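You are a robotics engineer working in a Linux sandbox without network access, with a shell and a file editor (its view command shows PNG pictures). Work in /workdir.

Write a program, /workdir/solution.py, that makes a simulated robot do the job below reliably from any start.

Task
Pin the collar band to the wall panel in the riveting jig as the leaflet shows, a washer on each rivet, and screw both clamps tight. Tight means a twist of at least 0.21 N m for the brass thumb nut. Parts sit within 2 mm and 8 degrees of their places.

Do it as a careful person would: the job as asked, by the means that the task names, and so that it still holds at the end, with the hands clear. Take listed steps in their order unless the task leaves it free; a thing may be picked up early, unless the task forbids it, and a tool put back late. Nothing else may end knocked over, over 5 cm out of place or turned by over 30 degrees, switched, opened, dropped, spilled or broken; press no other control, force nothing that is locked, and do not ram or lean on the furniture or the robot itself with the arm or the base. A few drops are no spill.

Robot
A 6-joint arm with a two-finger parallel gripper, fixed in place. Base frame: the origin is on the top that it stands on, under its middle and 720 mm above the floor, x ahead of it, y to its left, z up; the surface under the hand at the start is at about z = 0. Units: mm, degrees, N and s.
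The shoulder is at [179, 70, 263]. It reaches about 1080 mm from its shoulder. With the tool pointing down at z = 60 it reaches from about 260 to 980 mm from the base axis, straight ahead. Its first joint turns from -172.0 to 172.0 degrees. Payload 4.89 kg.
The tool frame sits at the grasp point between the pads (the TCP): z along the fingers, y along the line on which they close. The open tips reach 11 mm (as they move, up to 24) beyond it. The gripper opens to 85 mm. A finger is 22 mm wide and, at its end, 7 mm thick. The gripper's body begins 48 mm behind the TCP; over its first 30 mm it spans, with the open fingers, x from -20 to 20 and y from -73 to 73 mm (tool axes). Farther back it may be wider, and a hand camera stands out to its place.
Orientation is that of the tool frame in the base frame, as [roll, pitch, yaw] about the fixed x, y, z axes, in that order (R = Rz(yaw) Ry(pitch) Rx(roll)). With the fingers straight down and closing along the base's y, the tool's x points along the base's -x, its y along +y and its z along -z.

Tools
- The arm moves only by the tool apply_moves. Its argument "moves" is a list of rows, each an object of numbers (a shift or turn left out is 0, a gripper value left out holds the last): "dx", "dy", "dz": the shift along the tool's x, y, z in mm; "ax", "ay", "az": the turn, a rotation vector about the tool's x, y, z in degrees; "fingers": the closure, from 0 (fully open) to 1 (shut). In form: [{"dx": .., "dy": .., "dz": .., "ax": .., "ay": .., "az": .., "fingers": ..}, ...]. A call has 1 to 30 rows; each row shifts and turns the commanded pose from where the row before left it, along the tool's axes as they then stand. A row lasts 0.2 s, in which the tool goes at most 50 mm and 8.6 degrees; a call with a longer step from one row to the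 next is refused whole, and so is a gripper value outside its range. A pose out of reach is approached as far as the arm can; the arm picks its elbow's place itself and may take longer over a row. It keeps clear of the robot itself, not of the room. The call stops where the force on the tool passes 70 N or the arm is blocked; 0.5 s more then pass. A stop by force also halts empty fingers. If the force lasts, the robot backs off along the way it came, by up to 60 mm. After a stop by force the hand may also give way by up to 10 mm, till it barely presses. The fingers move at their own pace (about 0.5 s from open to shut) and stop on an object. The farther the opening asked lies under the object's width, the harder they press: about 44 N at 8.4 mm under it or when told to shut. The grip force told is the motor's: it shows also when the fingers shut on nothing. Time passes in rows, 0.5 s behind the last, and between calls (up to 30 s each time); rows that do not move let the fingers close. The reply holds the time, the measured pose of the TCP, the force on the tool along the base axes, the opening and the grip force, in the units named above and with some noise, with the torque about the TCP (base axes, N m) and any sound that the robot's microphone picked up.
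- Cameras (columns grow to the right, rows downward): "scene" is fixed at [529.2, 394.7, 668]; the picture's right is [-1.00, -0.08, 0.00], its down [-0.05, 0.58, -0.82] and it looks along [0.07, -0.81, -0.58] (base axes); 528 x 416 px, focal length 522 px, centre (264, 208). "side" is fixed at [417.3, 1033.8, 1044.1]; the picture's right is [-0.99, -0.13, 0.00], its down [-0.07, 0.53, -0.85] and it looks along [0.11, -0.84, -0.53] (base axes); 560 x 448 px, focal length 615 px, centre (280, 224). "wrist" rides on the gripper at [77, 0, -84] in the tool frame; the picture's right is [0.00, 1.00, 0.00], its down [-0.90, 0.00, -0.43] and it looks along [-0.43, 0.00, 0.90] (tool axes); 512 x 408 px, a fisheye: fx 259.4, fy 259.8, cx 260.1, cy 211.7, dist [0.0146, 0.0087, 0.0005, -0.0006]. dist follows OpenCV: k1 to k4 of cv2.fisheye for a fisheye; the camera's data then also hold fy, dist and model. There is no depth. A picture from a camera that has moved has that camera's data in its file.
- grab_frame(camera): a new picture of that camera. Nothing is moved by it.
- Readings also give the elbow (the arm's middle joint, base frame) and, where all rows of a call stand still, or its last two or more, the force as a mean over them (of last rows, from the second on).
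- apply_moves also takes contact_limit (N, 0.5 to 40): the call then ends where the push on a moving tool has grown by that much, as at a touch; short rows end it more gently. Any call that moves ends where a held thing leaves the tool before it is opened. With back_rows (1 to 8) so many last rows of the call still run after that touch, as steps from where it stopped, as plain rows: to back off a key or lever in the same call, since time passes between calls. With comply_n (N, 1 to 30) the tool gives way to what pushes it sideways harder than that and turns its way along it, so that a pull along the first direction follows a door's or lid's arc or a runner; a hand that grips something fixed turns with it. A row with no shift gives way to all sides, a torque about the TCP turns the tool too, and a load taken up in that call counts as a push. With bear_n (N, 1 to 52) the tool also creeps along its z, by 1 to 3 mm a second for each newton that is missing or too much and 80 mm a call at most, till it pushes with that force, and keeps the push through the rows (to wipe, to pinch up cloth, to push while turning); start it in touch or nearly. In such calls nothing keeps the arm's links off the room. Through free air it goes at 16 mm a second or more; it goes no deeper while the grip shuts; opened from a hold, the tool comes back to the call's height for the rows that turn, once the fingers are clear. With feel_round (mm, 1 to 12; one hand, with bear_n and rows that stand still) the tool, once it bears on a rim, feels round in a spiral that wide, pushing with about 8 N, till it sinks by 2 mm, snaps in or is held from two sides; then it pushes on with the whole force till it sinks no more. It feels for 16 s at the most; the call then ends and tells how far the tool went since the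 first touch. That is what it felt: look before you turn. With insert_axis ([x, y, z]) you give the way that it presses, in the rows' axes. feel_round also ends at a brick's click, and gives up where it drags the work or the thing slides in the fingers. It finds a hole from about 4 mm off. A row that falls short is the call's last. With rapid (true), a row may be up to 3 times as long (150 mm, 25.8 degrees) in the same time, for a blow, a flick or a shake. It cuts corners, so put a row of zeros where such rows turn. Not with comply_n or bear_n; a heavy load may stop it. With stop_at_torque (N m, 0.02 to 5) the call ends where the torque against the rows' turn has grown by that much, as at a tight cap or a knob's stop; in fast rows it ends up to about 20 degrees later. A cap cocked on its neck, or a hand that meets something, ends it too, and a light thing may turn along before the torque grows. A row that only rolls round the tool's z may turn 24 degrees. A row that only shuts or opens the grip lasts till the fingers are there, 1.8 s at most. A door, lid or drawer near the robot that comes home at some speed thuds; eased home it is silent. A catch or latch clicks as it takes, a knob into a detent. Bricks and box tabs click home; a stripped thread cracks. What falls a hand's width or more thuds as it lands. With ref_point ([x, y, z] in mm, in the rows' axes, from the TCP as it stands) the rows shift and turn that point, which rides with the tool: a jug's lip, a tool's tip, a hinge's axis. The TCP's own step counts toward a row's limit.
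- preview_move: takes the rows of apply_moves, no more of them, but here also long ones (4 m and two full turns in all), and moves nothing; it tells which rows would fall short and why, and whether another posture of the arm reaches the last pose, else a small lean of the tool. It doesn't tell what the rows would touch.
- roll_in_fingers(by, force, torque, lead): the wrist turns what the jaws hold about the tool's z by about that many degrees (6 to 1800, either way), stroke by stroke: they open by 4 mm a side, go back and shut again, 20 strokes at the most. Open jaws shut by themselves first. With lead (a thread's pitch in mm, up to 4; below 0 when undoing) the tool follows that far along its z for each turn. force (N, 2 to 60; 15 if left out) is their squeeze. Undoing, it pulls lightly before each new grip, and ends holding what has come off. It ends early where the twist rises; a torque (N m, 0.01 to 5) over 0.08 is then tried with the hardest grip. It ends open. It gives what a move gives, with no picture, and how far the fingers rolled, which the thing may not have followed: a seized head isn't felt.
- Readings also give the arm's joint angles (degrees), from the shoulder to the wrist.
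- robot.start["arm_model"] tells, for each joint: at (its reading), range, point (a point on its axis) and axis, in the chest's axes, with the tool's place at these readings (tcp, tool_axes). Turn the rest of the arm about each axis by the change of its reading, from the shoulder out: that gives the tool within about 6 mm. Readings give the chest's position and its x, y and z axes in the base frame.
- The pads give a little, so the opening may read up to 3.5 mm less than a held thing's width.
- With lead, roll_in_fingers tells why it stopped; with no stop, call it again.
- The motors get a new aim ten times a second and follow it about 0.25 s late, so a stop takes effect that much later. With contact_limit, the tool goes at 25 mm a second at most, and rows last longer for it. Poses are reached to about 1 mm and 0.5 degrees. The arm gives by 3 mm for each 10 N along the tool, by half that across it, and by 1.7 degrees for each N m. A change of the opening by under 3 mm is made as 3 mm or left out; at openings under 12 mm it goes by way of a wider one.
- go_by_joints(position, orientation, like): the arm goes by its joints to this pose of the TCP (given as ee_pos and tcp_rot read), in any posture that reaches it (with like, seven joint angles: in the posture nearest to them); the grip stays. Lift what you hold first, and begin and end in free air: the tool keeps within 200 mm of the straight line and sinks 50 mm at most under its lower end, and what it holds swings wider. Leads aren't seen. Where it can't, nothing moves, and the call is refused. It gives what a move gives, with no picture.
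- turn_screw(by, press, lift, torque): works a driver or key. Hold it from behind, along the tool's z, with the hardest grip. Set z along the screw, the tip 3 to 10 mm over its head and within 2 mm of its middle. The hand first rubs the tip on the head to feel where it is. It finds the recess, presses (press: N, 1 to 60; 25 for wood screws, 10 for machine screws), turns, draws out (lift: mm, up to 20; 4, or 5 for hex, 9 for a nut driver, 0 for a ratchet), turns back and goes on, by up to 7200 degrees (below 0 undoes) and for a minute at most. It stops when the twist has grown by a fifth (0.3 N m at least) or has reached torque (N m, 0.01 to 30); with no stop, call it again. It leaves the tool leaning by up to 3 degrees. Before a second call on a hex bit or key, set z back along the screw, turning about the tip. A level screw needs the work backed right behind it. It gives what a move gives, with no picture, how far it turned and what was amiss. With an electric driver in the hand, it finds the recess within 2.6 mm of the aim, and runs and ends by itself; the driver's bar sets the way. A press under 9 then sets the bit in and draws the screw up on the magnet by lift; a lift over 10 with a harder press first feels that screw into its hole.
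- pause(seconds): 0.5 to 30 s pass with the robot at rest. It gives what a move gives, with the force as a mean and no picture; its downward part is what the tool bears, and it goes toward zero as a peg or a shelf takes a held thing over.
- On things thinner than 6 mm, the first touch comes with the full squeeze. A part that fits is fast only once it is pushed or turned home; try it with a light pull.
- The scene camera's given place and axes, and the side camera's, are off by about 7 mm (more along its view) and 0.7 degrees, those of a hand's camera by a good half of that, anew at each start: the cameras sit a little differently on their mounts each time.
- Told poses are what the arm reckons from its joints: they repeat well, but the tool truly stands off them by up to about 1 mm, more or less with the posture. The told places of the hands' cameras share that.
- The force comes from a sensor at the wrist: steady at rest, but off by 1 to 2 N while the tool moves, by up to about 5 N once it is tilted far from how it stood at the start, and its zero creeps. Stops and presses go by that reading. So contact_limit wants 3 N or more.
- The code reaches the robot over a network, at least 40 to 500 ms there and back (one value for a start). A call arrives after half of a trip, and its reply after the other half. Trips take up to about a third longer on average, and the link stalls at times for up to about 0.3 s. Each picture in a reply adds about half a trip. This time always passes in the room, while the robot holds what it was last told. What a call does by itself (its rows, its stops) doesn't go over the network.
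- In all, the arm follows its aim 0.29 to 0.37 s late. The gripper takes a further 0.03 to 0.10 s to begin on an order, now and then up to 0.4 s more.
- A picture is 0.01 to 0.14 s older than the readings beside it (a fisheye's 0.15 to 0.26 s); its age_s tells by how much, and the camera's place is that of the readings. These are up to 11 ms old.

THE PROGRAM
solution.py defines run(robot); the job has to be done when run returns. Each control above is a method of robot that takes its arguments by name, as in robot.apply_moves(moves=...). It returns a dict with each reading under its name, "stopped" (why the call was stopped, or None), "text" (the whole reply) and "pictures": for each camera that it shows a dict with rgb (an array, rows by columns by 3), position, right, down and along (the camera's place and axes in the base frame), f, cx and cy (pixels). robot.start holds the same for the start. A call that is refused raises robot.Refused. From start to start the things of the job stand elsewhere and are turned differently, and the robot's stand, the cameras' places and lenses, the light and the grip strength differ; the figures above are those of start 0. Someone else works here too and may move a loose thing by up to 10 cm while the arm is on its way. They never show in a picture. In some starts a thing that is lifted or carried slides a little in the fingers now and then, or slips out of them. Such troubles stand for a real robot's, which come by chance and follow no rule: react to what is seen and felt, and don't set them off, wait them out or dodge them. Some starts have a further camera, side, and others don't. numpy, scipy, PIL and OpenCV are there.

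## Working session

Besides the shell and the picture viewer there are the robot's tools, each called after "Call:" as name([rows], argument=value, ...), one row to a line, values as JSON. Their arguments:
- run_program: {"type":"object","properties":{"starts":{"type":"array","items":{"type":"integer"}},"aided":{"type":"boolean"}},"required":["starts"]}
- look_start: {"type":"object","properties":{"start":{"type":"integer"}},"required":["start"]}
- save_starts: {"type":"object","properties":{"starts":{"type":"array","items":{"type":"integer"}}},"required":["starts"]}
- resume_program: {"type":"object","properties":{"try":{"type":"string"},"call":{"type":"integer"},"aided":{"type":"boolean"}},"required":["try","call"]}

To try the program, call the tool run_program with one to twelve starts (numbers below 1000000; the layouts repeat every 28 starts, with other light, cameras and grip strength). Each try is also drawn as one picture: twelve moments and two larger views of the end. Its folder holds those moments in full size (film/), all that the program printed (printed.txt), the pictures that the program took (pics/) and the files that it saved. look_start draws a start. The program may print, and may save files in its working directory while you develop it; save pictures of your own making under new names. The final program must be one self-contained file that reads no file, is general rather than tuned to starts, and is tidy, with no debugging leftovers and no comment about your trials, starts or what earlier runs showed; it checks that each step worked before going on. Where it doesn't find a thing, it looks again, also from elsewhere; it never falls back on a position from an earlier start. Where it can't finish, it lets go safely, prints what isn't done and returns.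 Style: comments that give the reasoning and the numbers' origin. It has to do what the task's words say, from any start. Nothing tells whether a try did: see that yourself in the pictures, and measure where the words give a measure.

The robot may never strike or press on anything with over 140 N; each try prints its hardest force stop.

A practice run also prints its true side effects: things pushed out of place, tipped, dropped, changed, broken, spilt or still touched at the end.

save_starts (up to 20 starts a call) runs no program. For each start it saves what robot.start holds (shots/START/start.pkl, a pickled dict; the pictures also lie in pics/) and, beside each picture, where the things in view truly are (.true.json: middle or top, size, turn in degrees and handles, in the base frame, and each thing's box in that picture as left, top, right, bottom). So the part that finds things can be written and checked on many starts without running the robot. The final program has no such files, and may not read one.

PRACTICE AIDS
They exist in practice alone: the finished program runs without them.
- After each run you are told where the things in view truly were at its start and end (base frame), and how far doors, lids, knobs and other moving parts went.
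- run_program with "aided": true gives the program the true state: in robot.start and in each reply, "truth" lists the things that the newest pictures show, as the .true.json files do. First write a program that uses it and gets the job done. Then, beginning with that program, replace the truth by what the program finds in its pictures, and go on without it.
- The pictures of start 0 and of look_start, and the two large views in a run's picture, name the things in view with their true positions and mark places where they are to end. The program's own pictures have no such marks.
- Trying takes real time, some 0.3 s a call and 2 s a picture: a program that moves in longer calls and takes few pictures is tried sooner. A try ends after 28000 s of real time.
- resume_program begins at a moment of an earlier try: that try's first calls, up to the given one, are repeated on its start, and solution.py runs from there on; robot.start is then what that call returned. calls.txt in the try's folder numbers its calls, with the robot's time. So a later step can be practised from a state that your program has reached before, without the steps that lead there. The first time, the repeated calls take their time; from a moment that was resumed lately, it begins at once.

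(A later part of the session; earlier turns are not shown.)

```bash
cd /workdir && cat src/25_shapes.py src/30_view.py
```

```text
# ---------------------------------------------------------------------------
# Shapes: convex solids that serve for finding, for hiding and for keeping clear
# ---------------------------------------------------------------------------

class Solid:
    """A convex body between two rings of corners, anticlockwise as seen from above."""

    def __init__(self, low, high):
        self.low, self.high = np.array(low, float), np.array(high, float)
        self.round = len(low) > 8
        sides = unit(np.cross(np.roll(self.low, -1, 0) - self.low, self.high - self.low))
        self.normals = np.vstack([sides, -Z, Z])
        self.offsets = np.einsum("ij,ij->i", self.normals, np.vstack([self.low, self.low[:1], self.high[:1]]))
        self.corners = np.vstack([self.low, self.high])
        self.middle = self.corners.mean(0)
        self.radius = np.linalg.norm(self.corners - self.middle, axis=1).max()
        self.box = self.corners.min(0), self.corners.max(0)

    def distance(self, points):
        """Below zero inside; outside, never more than the true distance."""
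        return (points @ self.normals.T - self.offsets).max(-1)

    def entry(self, eye, rays):
        """How far each ray runs till it enters the body; infinity if it passes by or only grazes."""
        rate = rays @ self.normals.T
        cross = (self.offsets - 0.05 - self.normals @ eye) / np.where(np.abs(rate) < 1e-9, 1e-9, rate)
        enter = np.where(rate <= -1e-9, cross, 0).max(1)
        return np.where(enter < np.where(rate > -1e-9, cross, np.inf).min(1), enter, np.inf)

    def edges(self, step):
        """Rows of (point, direction, the normals of both faces, is it a crease)."""
        count = len(self.low)
        for i in range(count):
            j = (i + 1) % count
            for a, b, other, crease in ((self.low[i], self.low[j], -2, True), (self.high[i], self.high[j], -1, True),
                                        (self.low[i], self.high[i], (i - 1) % count, not self.round)):
                for k in fractions(np.linalg.norm(b - a), step):
                    yield a + k * (b - a), unit(b - a), self.normals[i], self.normals[other], crease

    def skin(self, step):
        """Rows of (point, normal, area)."""
        count = len(self.low)
        for i in range(count):
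            j = (i + 1) % count
            for (a, b, c, d), face in (((self.low[i], self.low[j], self.high[i], self.high[j]), i),
                                       ((self.low[i], self.low[j], *[self.low.mean(0)] * 2), -2),
                                       ((self.high[i], self.high[j], *[self.high.mean(0)] * 2), -1)):
                along, across = fractions(np.linalg.norm(b - a), step), fractions(np.linalg.norm(c + d - a - b) / 2, step)
                for s, t in itertools.product(along, across):
                    near, far = a + s * (b - a), c + s * (d - c)
                    area = np.linalg.norm(np.cross(b - a + t * (d - c - b + a), far - near))
                    yield near + t * (far - near), self.normals[face], area / len(along) / len(across)


def inside(points, box, margin):
    return np.all((points > box[0] - margin) & (points < box[1] + margin), axis=-1)


def fractions(length, step):
    count = max(1, round(length / step))
    return (np.arange(count) + 0.5) / count


def ring(x, y, z, radius, count=20):
    """A polygon whose sides' middles lie on the circle."""
    a = np.arange(count) * 2 * np.pi / count
    return np.column_stack([np.cos(a), np.sin(a), 0 * a]) * radius / np.cos(np.pi / count) + (x, y, z)


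def post(x, y, z0, z1, radius, top_radius=None):
    return Solid(ring(x, y, z0, radius), ring(x, y, z1, top_radius or radius))


def prism(outline, z0, z1):
    return Solid([(*p, z0) for p in outline], [(*p, z1) for p in outline])


def block(x0, x1, y0, y1, z0, z1):
    return prism([(x0, y0), (x1, y0), (x1, y1), (x0, y1)], z0, z1)


def mark(corners, step=3.0):
    """Edge rows of a closed line drawn on an upper face: a hole's rim, a painted patch."""
    corners = np.array(corners, float)
    return [(a + k * (b - a), unit(b - a), Z, Z, True)
            for a, b in zip(corners, np.roll(corners, -1, 0)) for k in fractions(np.linalg.norm(b - a), step)]


class Shape:
    """Solids and marks, sampled into the edges that a camera can see, and the colours that it shows."""

    def __init__(self, name, solids, colours=(), marks=(), step=3.0):
        self.name, self.solids, self.colours = name, solids, colours
        self.corners = np.vstack([s.corners for s in solids])
        self.box = self.corners.min(0), self.corners.max(0)
        self.middle = np.mean(self.box, axis=0)
        self.radius = np.linalg.norm(self.corners - self.middle, axis=1).max()
        rows = [row for s in solids for row in s.edges(step)] + list(marks)
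        self.edge, self.direction, self.face_a, self.face_b, self.crease = map(np.array, zip(*rows))

    def distance(self, points):
        return np.min([s.distance(points) for s in self.solids], axis=0)


class Part(Shape):
    """A loose part's shape. Its frame lies in the middle of its underside, under its (middle) hole.

    paint(point, normal) gives the colour at a place, bore is the radius of a hole that one sees
    through, and rests are the angles by which it can lie tipped about its y axis on a flat top."""

    def __init__(self, name, solids, colours, marks, step, paint=None, bore=0.0, rests=(0,)):
        super().__init__(name, solids, colours, marks, step)
        self.round, self.rests = solids[0].round, rests
        skin, normal, area = map(np.array, zip(*[row for s in solids for row in s.skin(step / 3)]))
        area[(self.distance(skin + 0.1 * normal) <= 0) | (np.hypot(skin[:, 0], skin[:, 1]) < bore)] = 0
        chosen = np.searchsorted(np.cumsum(area), fractions(160, 1) * area.sum())   # 160 points of equal share
        self.skin, self.normal, self.area = skin[chosen], normal[chosen], area.sum() / 160
        self.paint = np.array([paint(p, n) if paint else colours[0] for p, n in zip(self.skin, self.normal)])


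class Thing:
    """A shape somewhere in the base frame; how well its edges fitted, and whether it rests on a level top."""

    def __init__(self, shape, where, fit=1.0, rests=False):
        self.shape, self.pose, self.fit, self.rests = shape, where, fit, rests

    @property
    def middle(self):
        return carry(self.pose, self.shape.middle)

    @property
    def tilt(self):
        return angle(self.pose[:3, 2], Z)

    def nudged(self, six):
        """The thing shifted along its own axes and turned about its middle."""
        return Thing(self.shape, self.pose @ shift(*self.shape.middle) @ nudge(six) @ shift(*-self.shape.middle))

    def entry(self, eye, rays):
        eye, rays = carry(inverse(self.pose), eye), rays @ self.pose[:3, :3]
        depth = np.full(len(rays), np.inf)
        for s in self.shape.solids:
            tangent = np.sum((s.middle - eye) ** 2) - s.radius ** 2   # only rays within its sphere can meet it
            near = np.flatnonzero(rays @ (s.middle - eye) > (np.sqrt(tangent) if tangent > 0 else -np.inf))
            if len(near):
                depth[near] = np.minimum(depth[near], s.entry(eye, rays[near]))
        return depth

    def hides(self, points, eye):
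        return self.entry(eye, unit(points - eye)) < np.linalg.norm(points - eye, axis=1) - 0.2

    def clearance(self, points, within):
        """The least distance of any of the points, or within if that is less."""
        points = carry(inverse(self.pose), points)
        points = points[inside(points, self.shape.box, within)]
        for s in self.shape.solids:
            near = inside(points, s.box, within)
            if near.any():
                within = max(min(within, s.distance(points[near]).min()), 0.0)
        return within

    def gap_to(self, other, within):
        """The same between two things: where convex bodies meet, an edge of one enters the other."""
        if self.shape.radius < other.shape.radius:
            return other.gap_to(self, within)
        if not inside(carry(inverse(self.pose), other.middle), self.shape.box, other.shape.radius + within):
            return within
        within = self.clearance(carry(other.pose, other.shape.edge), within)
        return other.clearance(carry(self.pose, self.shape.edge), within)


# The kit's dimensions, measured from close pictures to about 0.2 mm. The board's frame lies on
# the bench under the jig's middle pocket: x along the pockets towards the washer pegs, y towards
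# the leaflet. Where the board is, and where any loose part is, is found anew in each run.
BOARD_TOP, JIG_TOP, POCKET_FLOOR, SHEET = 12.0, 30.0, 28.5, 1.5
POCKETS = np.arange(-2, 3) * 40.0
PEGS = 297.3 + np.arange(-2, 3) * 46.0
STUDS, STUD_TOP = (-123.0, 123.0), 55.0
RIVET_LENGTH, WASHER_THICK, CLAMP_HIGH, NUT_HIGH = 21.0, 1.6, 14.0, 15.0
COPPER, BRASS, RED, BLACK, GROUND, STEEL, WOOD = range(7)
ANY_COLOUR = tuple(range(7))


def holes(z, radius):
    return [row for x in POCKETS for row in mark(ring(x, 0, z, radius, 12))]


BENCH = Shape("bench", [block(-700, 1200, -400, 400, -30, 0)], step=2000)
WALLS = Shape("walls", [block(-900, 1800, 400, 900, 0, 1500), block(-1200, -685, -900, 900, 0, 1500)], ANY_COLOUR, step=2000)
LEAFLET = Shape("leaflet", [Solid([(-520, 202, 0), (-65, 202, 0), (-65, 400, 0), (-520, 400, 0)],
                                  [(-520, 358, 270), (-65, 358, 270), (-65, 400, 270), (-520, 400, 270)])], ANY_COLOUR, step=100)
BOARD = Shape("board", [block(-420, 420, -116, 184, 0, BOARD_TOP)], step=10)
JIG = Shape("jig", [block(-155, 155, -40, 75, BOARD_TOP, JIG_TOP)], (STEEL,), step=5)
POSTS = Shape("studs and guide pins", [post(x, 0, JIG_TOP, STUD_TOP, 4) for x in STUDS]
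              + [post(x, y, JIG_TOP, 37, 2.5) for x in (-143.7, 143.7) for y in (-14.2, 14.2)], (STEEL, BLACK), step=5)
WOODWORK = Shape("cups, pegs and rails", [post(x, 59.5, BOARD_TOP, 20, 10.4) for x in PEGS]
                 + [s for x in PEGS for s in (post(x, 4.5, BOARD_TOP, 24, 5), post(x, 4.5, 24, 28, 2.6))]
                 + [s for x in (235.3, 360.3) for s in (post(x, 129.4, BOARD_TOP, 20, 9), post(x, 129.4, 20, 26, 3.2))]
                 + [post(x, 141, BOARD_TOP, 19, 3.2) for x in (-44, 46)]
                 + [block(x - 5, x + 5, -25, 160, BOARD_TOP, 20) for x in (-357.5, -238)], (WOOD,), step=8)
# What is only a matter of colour: the board's wooden sides, the jig's red label and the board's white one.
TRIM = [Shape("sides", [block(x - 0.3, x + 0.3, -116, 184, 0, BOARD_TOP) for x in (-420, 420)]
              + [block(-420, 420, y - 0.3, y + 0.3, 0, BOARD_TOP) for y in (-116, 184)], (WOOD,), step=2000),
        Shape("label", [block(-50, 50, -40.3, -39, 14, 28)], (RED, COPPER), step=2000),
        Shape("lettering", [block(-415, -320, -114, -92, 11, 12.2)], (STEEL,), step=2000)]
# The robot's own stand, in the base frame: plate, column and camera mast.
STAND = Shape("stand", [block(-130, 157, -217, 142, 0, 103), post(60, 0, 100, 330, 80), post(-90, -172, 100, 1200, 45)],
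              ANY_COLOUR, step=100)

RIVET = Part("rivet", [post(0, 0, 0, 1.5, 6), post(0, 0, 1.5, 19, 3), post(0, 0, 19, RIVET_LENGTH, 3, 2)], (COPPER,), (), 2,
             rests=(0, 100))
WASHER = Part("washer", [post(0, 0, 0, WASHER_THICK, 8)], (COPPER,), mark(ring(0, 0, WASHER_THICK, 3.6, 12)), 2, bore=3.6)
NUT = Part("nut", [post(0, 0, 4, NUT_HIGH, 13.7), post(0, 0, 0, 4, 6.5)], (BRASS, BLACK), mark(ring(0, 0, NUT_HIGH, 4.2, 12)), 3,
           bore=4.2, rests=(0, 180))
CLAMP = Part("clamp", [prism([(-27, -11), (15, -11), (24.6, -5.6), (24.6, 5.6), (15, 11), (-27, 11)], 3, CLAMP_HIGH),
                       block(-27, -19, -11, 11, 0, 3)], (BLACK, RED),
             mark(ring(0, 0, CLAMP_HIGH, 4.25, 12)) + mark([(15.3, -9, CLAMP_HIGH), (15.3, 9, CLAMP_HIGH)], 4), 3,
             lambda p, n: RED if p[0] > 15.3 and n[2] > 0.5 else BLACK, rests=(3.5,))
PANEL = Part("panel", [block(-110, 110, -14, 69, 0, SHEET), block(-110, 110, 67.5, 69, SHEET, 16.5)], (COPPER,),
             holes(SHEET, 3.25), 6)
BAND = Part("band", [block(-110, 110, -21, 13, 0, SHEET), block(-110, 110, -21, -19.5, SHEET, 14)], (COPPER,),
            holes(SHEET, 3.25), 6)
SHEETS = PANEL, BAND


@functools.lru_cache(maxsize=None)
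def hand_shape(gap):
    """The hand in the tool frame. All behind the fingers is drawn about 5 mm too large."""
    tip, half = tip_reach(gap), gap / 2
    paired = [(11, half, half + 8, tip - 38, tip), (8, half, half + 13.5, tip - 40, tip - 10),   # pad, bracket
              (14, half, half + 14, tip - 52, tip - 37), (20, 0, half + 33, -80, tip - 44),      # knuckle, links
              (20, 0, 73, -80, -48)]
    solids = [block(-x, x, *sorted((side * y0, side * y1)), z0, z1) for x, y0, y1, z0, z1 in paired for side in (-1, 1)]
    return Shape("hand", solids + [post(0, 0, -200, -74, 45), block(-67, -38, -25, 25, -135, -70),   # body, side box
                                   block(38, 106, -25, 25, -135, -74)], step=5)                      # camera


# ---------------------------------------------------------------------------
# Pictures
# ---------------------------------------------------------------------------

class View:
    """A picture with its camera: x to the right, y down, z along the view."""

    def __init__(self, picture, hand=None, gap=85.0, mount=np.eye(4)):
        self.rgb = picture["rgb"].astype(np.float32)
        self.light = (self.rgb / 255) ** 1.5 + 0.002   # on this scale a blurred edge stays where it is
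        u, _, vt = np.linalg.svd(np.column_stack([picture[k] for k in ("right", "down", "along")]))
        self.told = pose(picture["position"], u @ vt)
        self.focal = np.array([picture["f"], picture.get("fy", picture["f"])])
        self.centre = np.array([picture["cx"], picture["cy"]])
        self.dist = np.array(picture["dist"]) if picture.get("model") == "fisheye" else None
        self.hand, self.gap, self.tint = hand, gap, None
        self.mount(mount)

    @property
    def eye(self):
        return self.camera[:3, 3]

    def mount(self, error):
        """Sets the camera off its told place, and marks with 1 in open where it sees the room."""
        self.camera = self.told @ error
        self.open = np.zeros(self.rgb.shape[:2], np.float32)
        self.open[4:-4, 4:-4] = 1
        if self.dist is not None:   # the fisheye's corners are black from 61 degrees on
            self.open[np.hypot(*(np.indices(self.open.shape)[::-1] - self.centre[:, None, None])) > 1.04 * self.focal[0]] = 0
        if self.hand is not None:
            fingers = np.zeros(self.open.shape, np.uint8)
            for solid in hand_shape(round(self.gap)).solids[:10]:
                outline = np.round(self.project(carry(self.hand, solid.corners))).astype(np.int32)
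                cv2.fillConvexPoly(fingers, cv2.convexHull(outline), 1)
            self.open *= 1 - grown(fingers, 3 if error[:3, 3].any() else 14)   # wider while the error is unknown

    def project(self, points, camera=None):
        p = carry(inverse(self.camera if camera is None else camera), points)
        if self.dist is None:
            return p[..., :2] / np.maximum(p[..., 2:], 1e-3) * self.focal + self.centre
        r = np.hypot(p[..., 0], p[..., 1]) + 1e-9
        theta = np.arctan2(r, p[..., 2])
        spread = theta * np.polyval([*self.dist[::-1], 1], np.minimum(theta, 1.6) ** 2)
        return p[..., :2] * (spread / r)[..., None] * self.focal + self.centre

    def rays(self, pixels):
        """The directions in which pixels of the hand's fisheye look."""
        p = (pixels - self.centre) / self.focal
        theta = spread = np.linalg.norm(p, axis=-1, keepdims=True)
        for _ in range(4):
            theta = spread / np.polyval([*self.dist[::-1], 1], theta ** 2)
        return np.concatenate([unit(p) * np.sin(theta), np.cos(theta)], -1) @ self.camera[:3, :3].T

    def shows(self, points, things):
        seen = sample(self.open, self.project(points)) > 0.99
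        for thing in things:
            if seen.any():
                seen[seen] = ~thing.hides(points[seen], self.eye)
        return seen


def grown(mask, margin):
    return cv2.dilate(mask.astype(np.uint8), cv2.getStructuringElement(cv2.MORPH_ELLIPSE, (2 * margin + 1,) * 2))


def sample(image, pixels):
    """Bilinear values of an image at an array of pixel positions."""
    flat = pixels.reshape(-1, 2).astype(np.float32)
    padded = np.resize(flat, (len(flat) // 1024 + 1, 1024, 2))   # remap takes 32767 a side at most
    values = cv2.remap(image, padded, None, cv2.INTER_LINEAR, borderMode=cv2.BORDER_REPLICATE)
    return values.reshape(-1, *image.shape[2:])[:len(flat)].reshape(pixels.shape[:-1] + image.shape[2:])
```

```bash
cd /workdir && cat src/35_fit.py src/40_board.py src/45_parts.py
```

```text
# ---------------------------------------------------------------------------
# Fitting shapes to the edges in pictures
# ---------------------------------------------------------------------------

def visible_edges(thing, view, others):
    """The indices of those edge points of a thing that the view should show."""
    shape = thing.shape
    rays = carry(inverse(thing.pose), view.eye) - shape.edge
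    front_a, front_b = np.sum(rays * shape.face_a, 1) > 0, np.sum(rays * shape.face_b, 1) > 0
    chosen = np.flatnonzero((front_a != front_b) | (front_a & shape.crease))
    return chosen[view.shows(carry(thing.pose, shape.edge[chosen]), (thing, *others))]


def find_edges(view, points, directions, reach):
    """For each point of a line, the picture's edge up to reach pixels across it: place, normal, strength."""
    pixels = view.project(points)
    along = unit(view.project(points + 0.1 * directions) - pixels)
    across = along[:, ::-1] * (1, -1)
    steps = np.arange(-reach - 1, reach + 1.01, 0.5)
    strips = (pixels[:, None, None] + steps[:, None, None] * across[:, None, None]
              + np.array([-1, 0, 1.0])[:, None] * along[:, None, None])
    profile = sample(view.light, strips).mean(2)
    slope = np.linalg.norm(profile[:, 2:] - profile[:, :-2], axis=-1) / np.linalg.norm(profile.mean(1, keepdims=True), axis=-1)
    slope = ndimage.gaussian_filter1d(slope, 1, axis=1, mode="nearest")
    before, here, after, steps = slope[:, :-2], slope[:, 1:-1], slope[:, 2:], steps[2:-2]
    peaks = here * (here >= np.maximum(before, after)) * np.exp(-(steps / reach) ** 2)
    best = np.arange(len(points)), peaks.argmax(1)
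    fraction = (before - after)[best] / np.minimum((before - 2 * here + after)[best], -1e-9)
    offset = steps[best[1]] + 0.25 * np.clip(fraction, -1, 1)
    return pixels + offset[:, None] * across, across, peaks[best]


def fit_edges(arrange, slack, reaches):
    """Adjusts some numbers, zero give or take slack, till the shapes' edges lie on the pictures'.

    arrange(numbers) lists (thing, view, camera pose, what may hide the thing). Returns the numbers
    and, for each entry of that list, the share of its edge points that an edge bears out."""
    slack = np.asarray(slack, float)
    free, numbers = np.flatnonzero(slack), np.zeros(len(slack))
    for reach in reaches:
        matches = []
        for thing, view, camera, others in arrange(numbers):
            view.camera = camera
            chosen = visible_edges(thing, view, others)
            points = thing.shape.edge[chosen]
            matches.append((points, *find_edges(view, carry(thing.pose, points),
                                                thing.shape.direction[chosen] @ thing.pose[:3, :3].T, reach)))

        def misses(trial):
            return [np.sum((view.project(carry(thing.pose, points), camera) - pixels) * across, 1)
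                    for (thing, view, camera, _), (points, pixels, across, _) in zip(arrange(trial), matches)]

        # Steps of a few per cent in brightness are grain. Neighbouring points err alike, so
        # each counts as good to half a pixel only.
        trust = np.concatenate([np.clip(m[3] / 0.04 - 0.5, 0, 1) for m in matches]) / 0.5 ** 2
        miss = np.concatenate(misses(numbers))
        rates = np.column_stack([(np.concatenate(misses(numbers + 0.01 * np.eye(len(slack))[i])) - miss) / 0.01 for i in free])
        step = np.zeros(len(free))
        for scale in (reach, reach / 2, reach / 3, reach / 3):
            weighted = rates.T * trust / (1 + ((miss + rates @ step) / scale) ** 2) ** 2
            step = -np.linalg.solve(weighted @ rates + np.diag(slack[free] ** -2),
                                    weighted @ miss + numbers[free] / slack[free] ** 2)
        numbers[free] += step
    return numbers, [np.sum((np.abs(miss) < 0.8) & (m[3] > 0.03)) / max(len(miss), 8) for miss, m in zip(misses(numbers), matches)]


def fit_thing(thing, views, others, slack, reaches=(4, 3, 2, 2, 1.5)):
    """The thing moved onto its edges, and how well they fit. slack is along and about its own axes."""
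    numbers, shares = fit_edges(lambda n: [(thing.nudged(n), v, v.camera, others) for v in views], slack, reaches)
    return thing.nudged(numbers), np.mean(shares)


# ---------------------------------------------------------------------------
# Finding the board
# ---------------------------------------------------------------------------

def flat_grid(xs, ys, z):
    return np.stack(np.broadcast_arrays(xs[None, :], ys[:, None], z), -1)


def board_map(points):
    """What greenness and redness say for a board at the origin: weights for both at each point."""
    x, y = points[..., 0], points[..., 1]
    outside = np.maximum(np.abs(x) - 420, np.abs(y - 34) - 150)
    by_leaflet = (y > 200) & (x < -40)
    green = np.where(outside > 0, 1.0 * (outside < 50) * ~by_leaflet, np.where(outside > -50, -1.0, -0.3))
    jig = np.maximum(np.abs(x) - 155, np.abs(y - 17.5) - 57.5)
    sheets = (np.abs(x + 298) < 110) & ((np.abs(y - 107) < 42) | (np.abs(y - 1) < 17))
    return np.stack([green, 1.5 * (jig < 0) + 1.5 * sheets - 1.5 * (jig > 0) * (jig < 30) * ~sheets], -1)


def search_board(views, middle, reach, yaws, cell):
    """The board pose that fits the pictures best: a grey slab on green, the jig and the copper on it."""
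    steps = np.arange(-reach - 520, reach + 520, cell)
    ground = flat_grid(middle[0] + steps, middle[1] + steps, 18.0)
    seen = np.zeros(ground.shape[:2] + (2,), np.float32)
    for view in views:
        pixels = view.project(ground)
        valid = (sample(view.open, pixels) > 0.5).astype(np.float32)
        r, g, b = np.moveaxis(np.log(sample(cv2.blur(view.rgb, (3, 3)), pixels) + 8), -1, 0)
        # The bench is about 0.2 greener than grey and the board 0.05, whatever the light's warmth.
        seen[..., 0] += valid * np.clip((g - (r + b) / 2 - 0.11) / 0.05, -1, 1)
        around = cv2.blur(valid * (r - g), (int(200 / cell),) * 2) / (cv2.blur(valid, (int(200 / cell),) * 2) + 1e-3)
        seen[..., 1] += valid * np.clip((r - g - around) / 0.1, -1, 1)
    half = int(520 / cell)
    patch = flat_grid(*[np.arange(-half, half + 1) * cell] * 2, 0.0)
    best = -np.inf, None
    for yaw in yaws:
        score = cv2.matchTemplate(seen, board_map(carry(turn(-Z * yaw), patch)).astype(np.float32), cv2.TM_CCORR)
        row, column = np.unravel_index(score.argmax(), score.shape)
        if score.max() > best[0]:
            best = score.max(), shift(*ground[row + half, column + half, :2]) @ turn(Z * yaw)
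    return best[1]


# ---------------------------------------------------------------------------
# Finding loose parts: colour says roughly where and how they lie, edges say exactly
# ---------------------------------------------------------------------------

# A tint is log(R/G), log(B/G) and log(G), each less the board's, which takes out the light and the
# camera's cast. Each material's pixels lie along lines between two tints, within a range of
# brightness. Glare draws the metals towards white, the mirrored bench makes them olive, and deep
# shadow has no tint at all.
TINTS = [(COPPER, (0.21, -0.15), (0.44, -0.28), -2.0, 1.5), (COPPER, (0.04, 0.06), (0.21, -0.15), 0.42, 1.5),
         (COPPER, (0.07, -0.04), (0.20, -0.21), 0.42, 1.5), (COPPER, (0.14, -0.30), (0.30, -0.25), -2.0, -0.3),
         (BRASS, (0.03, -0.30), (0.12, -0.65), -2.0, 0.0), (BRASS, (0.12, -0.62), (0.36, -0.67), -2.0, 1.5),
         (BRASS, (0.16, -0.32), (0.28, -0.60), -2.0, 1.5), (BRASS, (0.08, 0.02), (0.16, -0.32), 0.5, 1.5),
         (RED, (0.45, -0.02), (1.00, -0.14), -2.0, 0.5),
         (BLACK, (0.05, 0.05), (0.30, 0.02), -3.0, 0.0), (BLACK, (0.00, 0.00), (0.06, 0.06), -3.0, -0.9),
         (GROUND, (0.00, 0.00), (-0.10, -0.08), -0.7, 0.5),
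         (STEEL, (0.00, 0.00), (0.12, -0.04), -1.5, 1.5), (STEEL, (0.03, 0.07), (0.10, -0.02), 0.2, 1.5),
         (WOOD, (0.00, 0.00), (0.24, -0.21), -1.5, 1.5)]


def take_tint(view, board, things):
    """Works out a view's tints, from the colour that the bare board has in it."""
    spots = carry(board, flat_grid(np.arange(-410, 411, 8.0), np.arange(-105, 176, 8.0), BOARD_TOP).reshape(-1, 3))
    spots = spots[view.shows(spots, things)]
    smooth = cv2.GaussianBlur(view.rgb, (0, 0), 0.7)
    grey = np.median(sample(smooth, view.project(spots)), 0) if len(spots) > 10 else np.median(smooth[view.open > 0], 0)
    r, g, b = np.moveaxis(np.log((smooth / grey + 0.07) / 1.07), -1, 0)
    view.tint = np.stack([r - g, b - g, g], -1).astype(np.float32)


def evidence(view, rays, things):
    """For a grid of rays: the depth of what is known, and how far (-1 to 1) each colour shows beyond that."""
    pixels = view.project(view.eye + rays)
    a, b, bright = np.moveaxis(sample(view.tint, pixels), -1, 0)
    unlike = np.full((len(ANY_COLOUR), *a.shape), np.inf, np.float32)
    for colour, (a0, b0), (a1, b1), low, high in TINTS:
        k = np.clip(((a - a0) * (a1 - a0) + (b - b0) * (b1 - b0)) / ((a1 - a0) ** 2 + (b1 - b0) ** 2), 0, 1)
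        off = np.hypot(a - a0 - k * (a1 - a0), b - b0 - k * (b1 - b0)) + 0.3 * np.abs(bright - np.clip(bright, low, high))
        unlike[colour] = np.minimum(unlike[colour], off)
    depth, expected = np.full(a.shape, np.inf), np.zeros(unlike.shape, bool)
    expected[GROUND] = True
    for thing in things:
        entry = thing.entry(view.eye, rays.reshape(-1, 3)).reshape(a.shape)
        depth = np.minimum(depth, entry)
        if thing.shape.colours and np.isfinite(entry).any():
            expected[list(thing.shape.colours)] |= grown(np.isfinite(entry), 2) > 0
    usual = np.where(expected, unlike, np.inf).min(0)
    own = np.maximum(unlike[:GROUND] - 0.012 * ~expected[:GROUND], 0)
    shown = np.clip(1.5 * (usual - own) / (usual + own + 0.02) - (own - own.min(0)) / 0.05, -1, 1)
    is_open = sample(view.open, pixels) > 0.99
    return np.where(is_open, depth, 0), shown * is_open


def blobs(view, things):
    """Patches of unexplained colour: (the shapes that it may be, about where, area in square mm)."""
    rays = view.rays(flat_grid(*[np.arange(0, n, 2.0) for n in view.open.shape[::-1]], 0.0)[..., :2])
    depth, shown = evidence(view, rays, things)
    for colour, least, shapes in ((COPPER, 25, (RIVET, WASHER)), (BRASS, 100, (NUT,)), (BLACK, 150, (CLAMP,))):
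        mask = (shown[colour] > 0.4) & (depth < 450) & (rays[..., 2] < -0.45)
        labels, count = ndimage.label(mask | (colour == BLACK) & (shown[RED] > 0.4) & (depth < 450))
        for label, window in enumerate(ndimage.find_objects(labels), 1):
            pixels = labels[window] == label
            far, ray = np.median(depth[window][pixels]), unit(rays[window][pixels].mean(0))
            area = pixels.sum() * (2 * far / view.focal[0]) ** 2
            if area > least:
                yield SHEETS if colour == COPPER and area > 900 else shapes, view.eye + ray * (far - 6), area


class Patch:
    """The evidence round a point, as a small pinhole picture in which many poses are quickly scored."""

    SIZE = 96

    def __init__(self, view, point, radius, things):
        self.camera = pose(view.eye, bend(Z, point - view.eye)[:3, :3])
        self.distance = np.linalg.norm(point - view.eye)
        self.focal = self.SIZE / 2 * self.distance / radius
        rays = unit(flat_grid(*[np.arange(self.SIZE) - self.SIZE / 2 + 0.5] * 2, self.focal))
        depth, shown = evidence(view, rays @ self.camera[:3, :3].T, things)
        self.depth = (depth * rays[..., 2]).astype(np.float32)
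        self.depth[[0, -1]] = self.depth[:, [0, -1]] = 0
        self.shown = shown.astype(np.float32)

    def score(self, shape, places, axes):
        """For each pose of the shape's middle: the evidence under its skin, and the area in view."""
        axes = (self.camera[:3, :3].T @ axes).astype(np.float32)
        places = carry(inverse(self.camera), places).astype(np.float32)
        x, y, z = np.moveaxis(axes @ (shape.skin - shape.middle).T.astype(np.float32) + places[..., None], 1, 0)
        facing = np.maximum(-(unit(places)[:, None] @ axes)[:, 0] @ shape.normal.T.astype(np.float32), 0)
        row, column = (np.clip(v * (self.focal / z) + self.SIZE / 2, 0, self.SIZE - 1).astype(np.intp) for v in (y, x))
        cell = row * self.SIZE + column
        facing *= (z < self.depth.ravel()[cell] + 2) * (self.distance / z) ** 2
        return np.array([np.sum(facing * self.shown.ravel()[cell + shape.paint * self.SIZE ** 2], 1), facing.sum(1)]) * shape.area


def search_poses(shape, patches, seed, level):
    """Poses near the seed that cover most of the shape's colours and least else: score, share, thing.

    There is one for each way of resting and, for the small parts, one at any tilt."""
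    random = np.random.default_rng(0)
    results = []
    for rest in shape.rests + (() if shape in SHEETS else (None,)):
        if rest is None:
            axes = Rotation.random(700, random).as_matrix()
            places = seed + random.normal(0, 3, (700, 3))
        else:
            axes = Rotation.from_euler("yz", [(rest, yaw) for yaw in random.uniform(0, 360, 600)], degrees=True).as_matrix()
            places = seed + random.normal(0, 1, (600, 3)) * (4 + shape.radius / 6, 4 + shape.radius / 6, 3)
        for spread in (2 + shape.radius / 8) * 0.74 ** np.arange(11 if rest is None else 9):
            score, area = np.sum([patch.score(shape, places, axes) for patch in patches], axis=0)
            lowest = places[:, 2] + (axes[:, 2] @ (shape.corners - shape.middle).T).min(1)
            # A faint pull towards the surface settles what a single view leaves open.
            best = np.argsort(0.1 * shape.radius * np.abs(lowest - level) - score)[:20]
            found = Thing(shape, pose(places[best[0]], axes[best[0]]) @ shift(*-shape.middle))
            result = score[best[0]], score[best[0]] / (area[best[0]] + 1), found
            steps = random.normal(0, spread, (20, 14, 6)) * (np.arange(14) > 0)[:, None]
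            twists = steps[..., 3:].reshape(-1, 3) / shape.radius * ((1.5, 1.5, 1.5) if rest is None else (0, 0, 1.5))
            places = (places[best, None] + steps[..., :3]).reshape(-1, 3)
            axes = Rotation.from_rotvec(twists).as_matrix() @ np.repeat(axes[best], 14, 0)
        results.append(result)
    return sorted(results, key=lambda result: -result[0])


def rivals(thing, patches, count):
    """Other attitudes at the thing's place, 25 degrees apart, that cover the colours nearly as well."""
    axes = Rotation.random(1500, np.random.default_rng(0)).as_matrix()
    score = np.sum([patch.score(thing.shape, np.tile(thing.middle, (len(axes), 1)), axes)[0] for patch in patches], axis=0)
    for _ in range(count):
        best = axes[score.argmax()]
        score[axes[:, :, 2] @ best[:, 2] > np.cos(np.radians(25))] = -np.inf
        yield Thing(thing.shape, pose(thing.middle, best) @ shift(*-thing.shape.middle))


def unspun(thing):
    """A round part's spin can't be seen; this takes the one that leaves its y axis level."""
    if not thing.shape.round:
        return thing
    up = thing.pose[:3, 2] * (-1 if thing.shape is WASHER and thing.tilt > 90 else 1)   # a washer has no underside
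    return Thing(thing.shape, shift(*thing.middle) @ turn(Z * heading(up)) @ turn(Y * angle(up, Z)) @ shift(*-thing.shape.middle))


def tops_under(thing, others):
    """The heights of the level tops under a thing."""
    spots = carry(thing.pose, thing.shape.middle + 0.6 * (thing.shape.edge - thing.shape.middle))
    return [carry(other.pose, s.high)[:, 2].mean() for other in others if other.tilt < 1
            for s in other.shape.solids
            if np.any(s.distance(carry(inverse(other.pose), spots) * (1, 1, 0) + (0, 0, s.box[1][2])) < 0.5)]


def hover(thing, others):
    """How far a thing floats off everything else; below zero where it sinks into something."""
    points = carry(thing.pose, thing.shape.edge)
    return min(other.shape.distance(carry(inverse(other.pose), points)).min() for other in others)


def rested(thing, others):
    """The poses near a thing's in which it would rest on a level top."""
    shape = thing.shape
    for rest in shape.rests:
        lying = turn(Z * heading(thing.pose[:3, 2 if 45 < rest < 135 else 0])) @ turn(Y * rest)
        if angle(lying[:3, 2], thing.pose[:3, 2]) < 25:
            resting = shift(*thing.middle) @ lying @ shift(*-shape.middle)
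            lowest = carry(resting, shape.corners)[:, 2].min()
            for top in np.unique(np.round(tops_under(Thing(shape, resting), others), 1)):
                if abs(top - lowest) < 4 + shape.radius / 12:
                    yield Thing(shape, raised(resting, top - lowest))


def refine(starts, views, others, tries):
    """Fits a part to its edges from each of some poses, then from poses near the best one so far.

    A pose counts less if it floats or sinks in, and more if it rests on a level top."""
    shape, random = starts[0].shape, np.random.default_rng(0)
    others = [other for other in others if other.shape not in TRIM]
    near = [other for other in others if starts[0].gap_to(other, 30) < 30] or others
    reaches = (10, 6, 4, 3, 2, 1.5) if shape in SHEETS else (6, 4, 3, 2, 1.5)
    jolt = (10, 3, 0, 0, 0, 1) if shape in SHEETS else (1.2, 1.2, 1.2, 10, 10, 4)
    best = -np.inf, None
    for attempt in range(len(starts) + tries):
        if attempt < len(starts):
            start = unspun(starts[attempt])
        else:
            start = best[1].nudged(random.normal(0, jolt))
            start = unspun(Thing(shape, raised(start.pose, -np.clip(hover(start, near), -5, 5))))
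        free, share = fit_thing(start, views, others, (2, 2, 2, 6, 6, 0 if shape.round else 6), reaches)
        fits = [(unspun(free), share, False)]
        fits += [(*fit_level(flat, views, others, reaches), True) for flat in rested(start if shape in SHEETS else fits[0][0], near)]
        for fitted, share, rests in fits:
            merit = share + 0.1 * rests - 0.05 * max(abs(hover(fitted, near)) - 1, 0)
            if merit > best[0]:
                best = merit, Thing(shape, fitted.pose, share, rests)
        if best[1].rests and best[1].tilt < 10 and best[1].fit > (0.78 if shape in SHEETS else 0.65):
            break
    return best[1]


def fit_level(thing, views, others, reaches=(4, 3, 2, 1.5)):
    """Fits a thing that may only slide and turn on the level."""
    def moved(n):
        return Thing(thing.shape, shift(*thing.middle) @ nudge(n) @ shift(*-thing.middle) @ thing.pose)

    upright = thing.shape.round and abs(thing.pose[2, 2]) > 0.99
    numbers, shares = fit_edges(lambda n: [(moved(n), v, v.camera, others) for v in views],
                                (2, 2, 0, 0, 0, 0 if upright else 5), reaches)
    return moved(numbers), np.mean(shares)


def identify(shapes, seed, views, known, tries):
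    """The part near the seed that colours and edges bear out best, or None."""
    patches = [Patch(view, seed, 1.5 * shapes[0].radius + 16, known) for view in views]
    level = seed[2] - min(thing.entry(seed, -Z[None])[0] for thing in known)
    best = 0.0, None
    for shape in shapes:
        results = search_poses(shape, patches, seed, level)
        score, share, _ = results[0]
        if share > 0.5 and score > 0.1 * len(shape.skin) * shape.area:
            # A sheet covers the same ground when it is turned end for end; only its edges tell.
            starts = [thing for other_score, _, thing in results if other_score > 0.7 * score]
            starts += [starts[0].nudged((0, 0, 0, 0, 0, 180))] if shape in SHEETS else rivals(starts[0], patches, tries)
            fitted = refine(starts, views, known, tries)
            fitted.info = (round(score), round(float(share), 2), round(float(fitted.fit), 2), fitted.rests, len(views))
            if fitted.fit > 0.4 and score * fitted.fit ** 2 > best[0]:
                best = score * fitted.fit ** 2, fitted
    return best[1]


def find_parts(views, known, wanted, tries):
    """The parts that the views show beside the known things, at places for which wanted() holds.

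    The sheets come first, since they would pass for any number of small copper parts."""
    found, tried = [], []
    for sheets, view in itertools.product((True, False), views):
        for shapes, seed, _ in sorted(blobs(view, known + found), key=lambda blob: -blob[2]):
            if (shapes is SHEETS) != sheets or not wanted(seed):
                continue
            if any(s == shapes and np.linalg.norm(seed - p) < 6 for s, p in tried):
                continue
            tried.append((shapes, seed))
            near = [v for v in views if v is view or v.shows(seed[None], ())[0]]
            thing = identify(shapes, seed, sorted(near, key=lambda v: np.linalg.norm(v.eye - seed))[:4], known + found, tries)
            if thing:
                found.append(thing)
    return found
```

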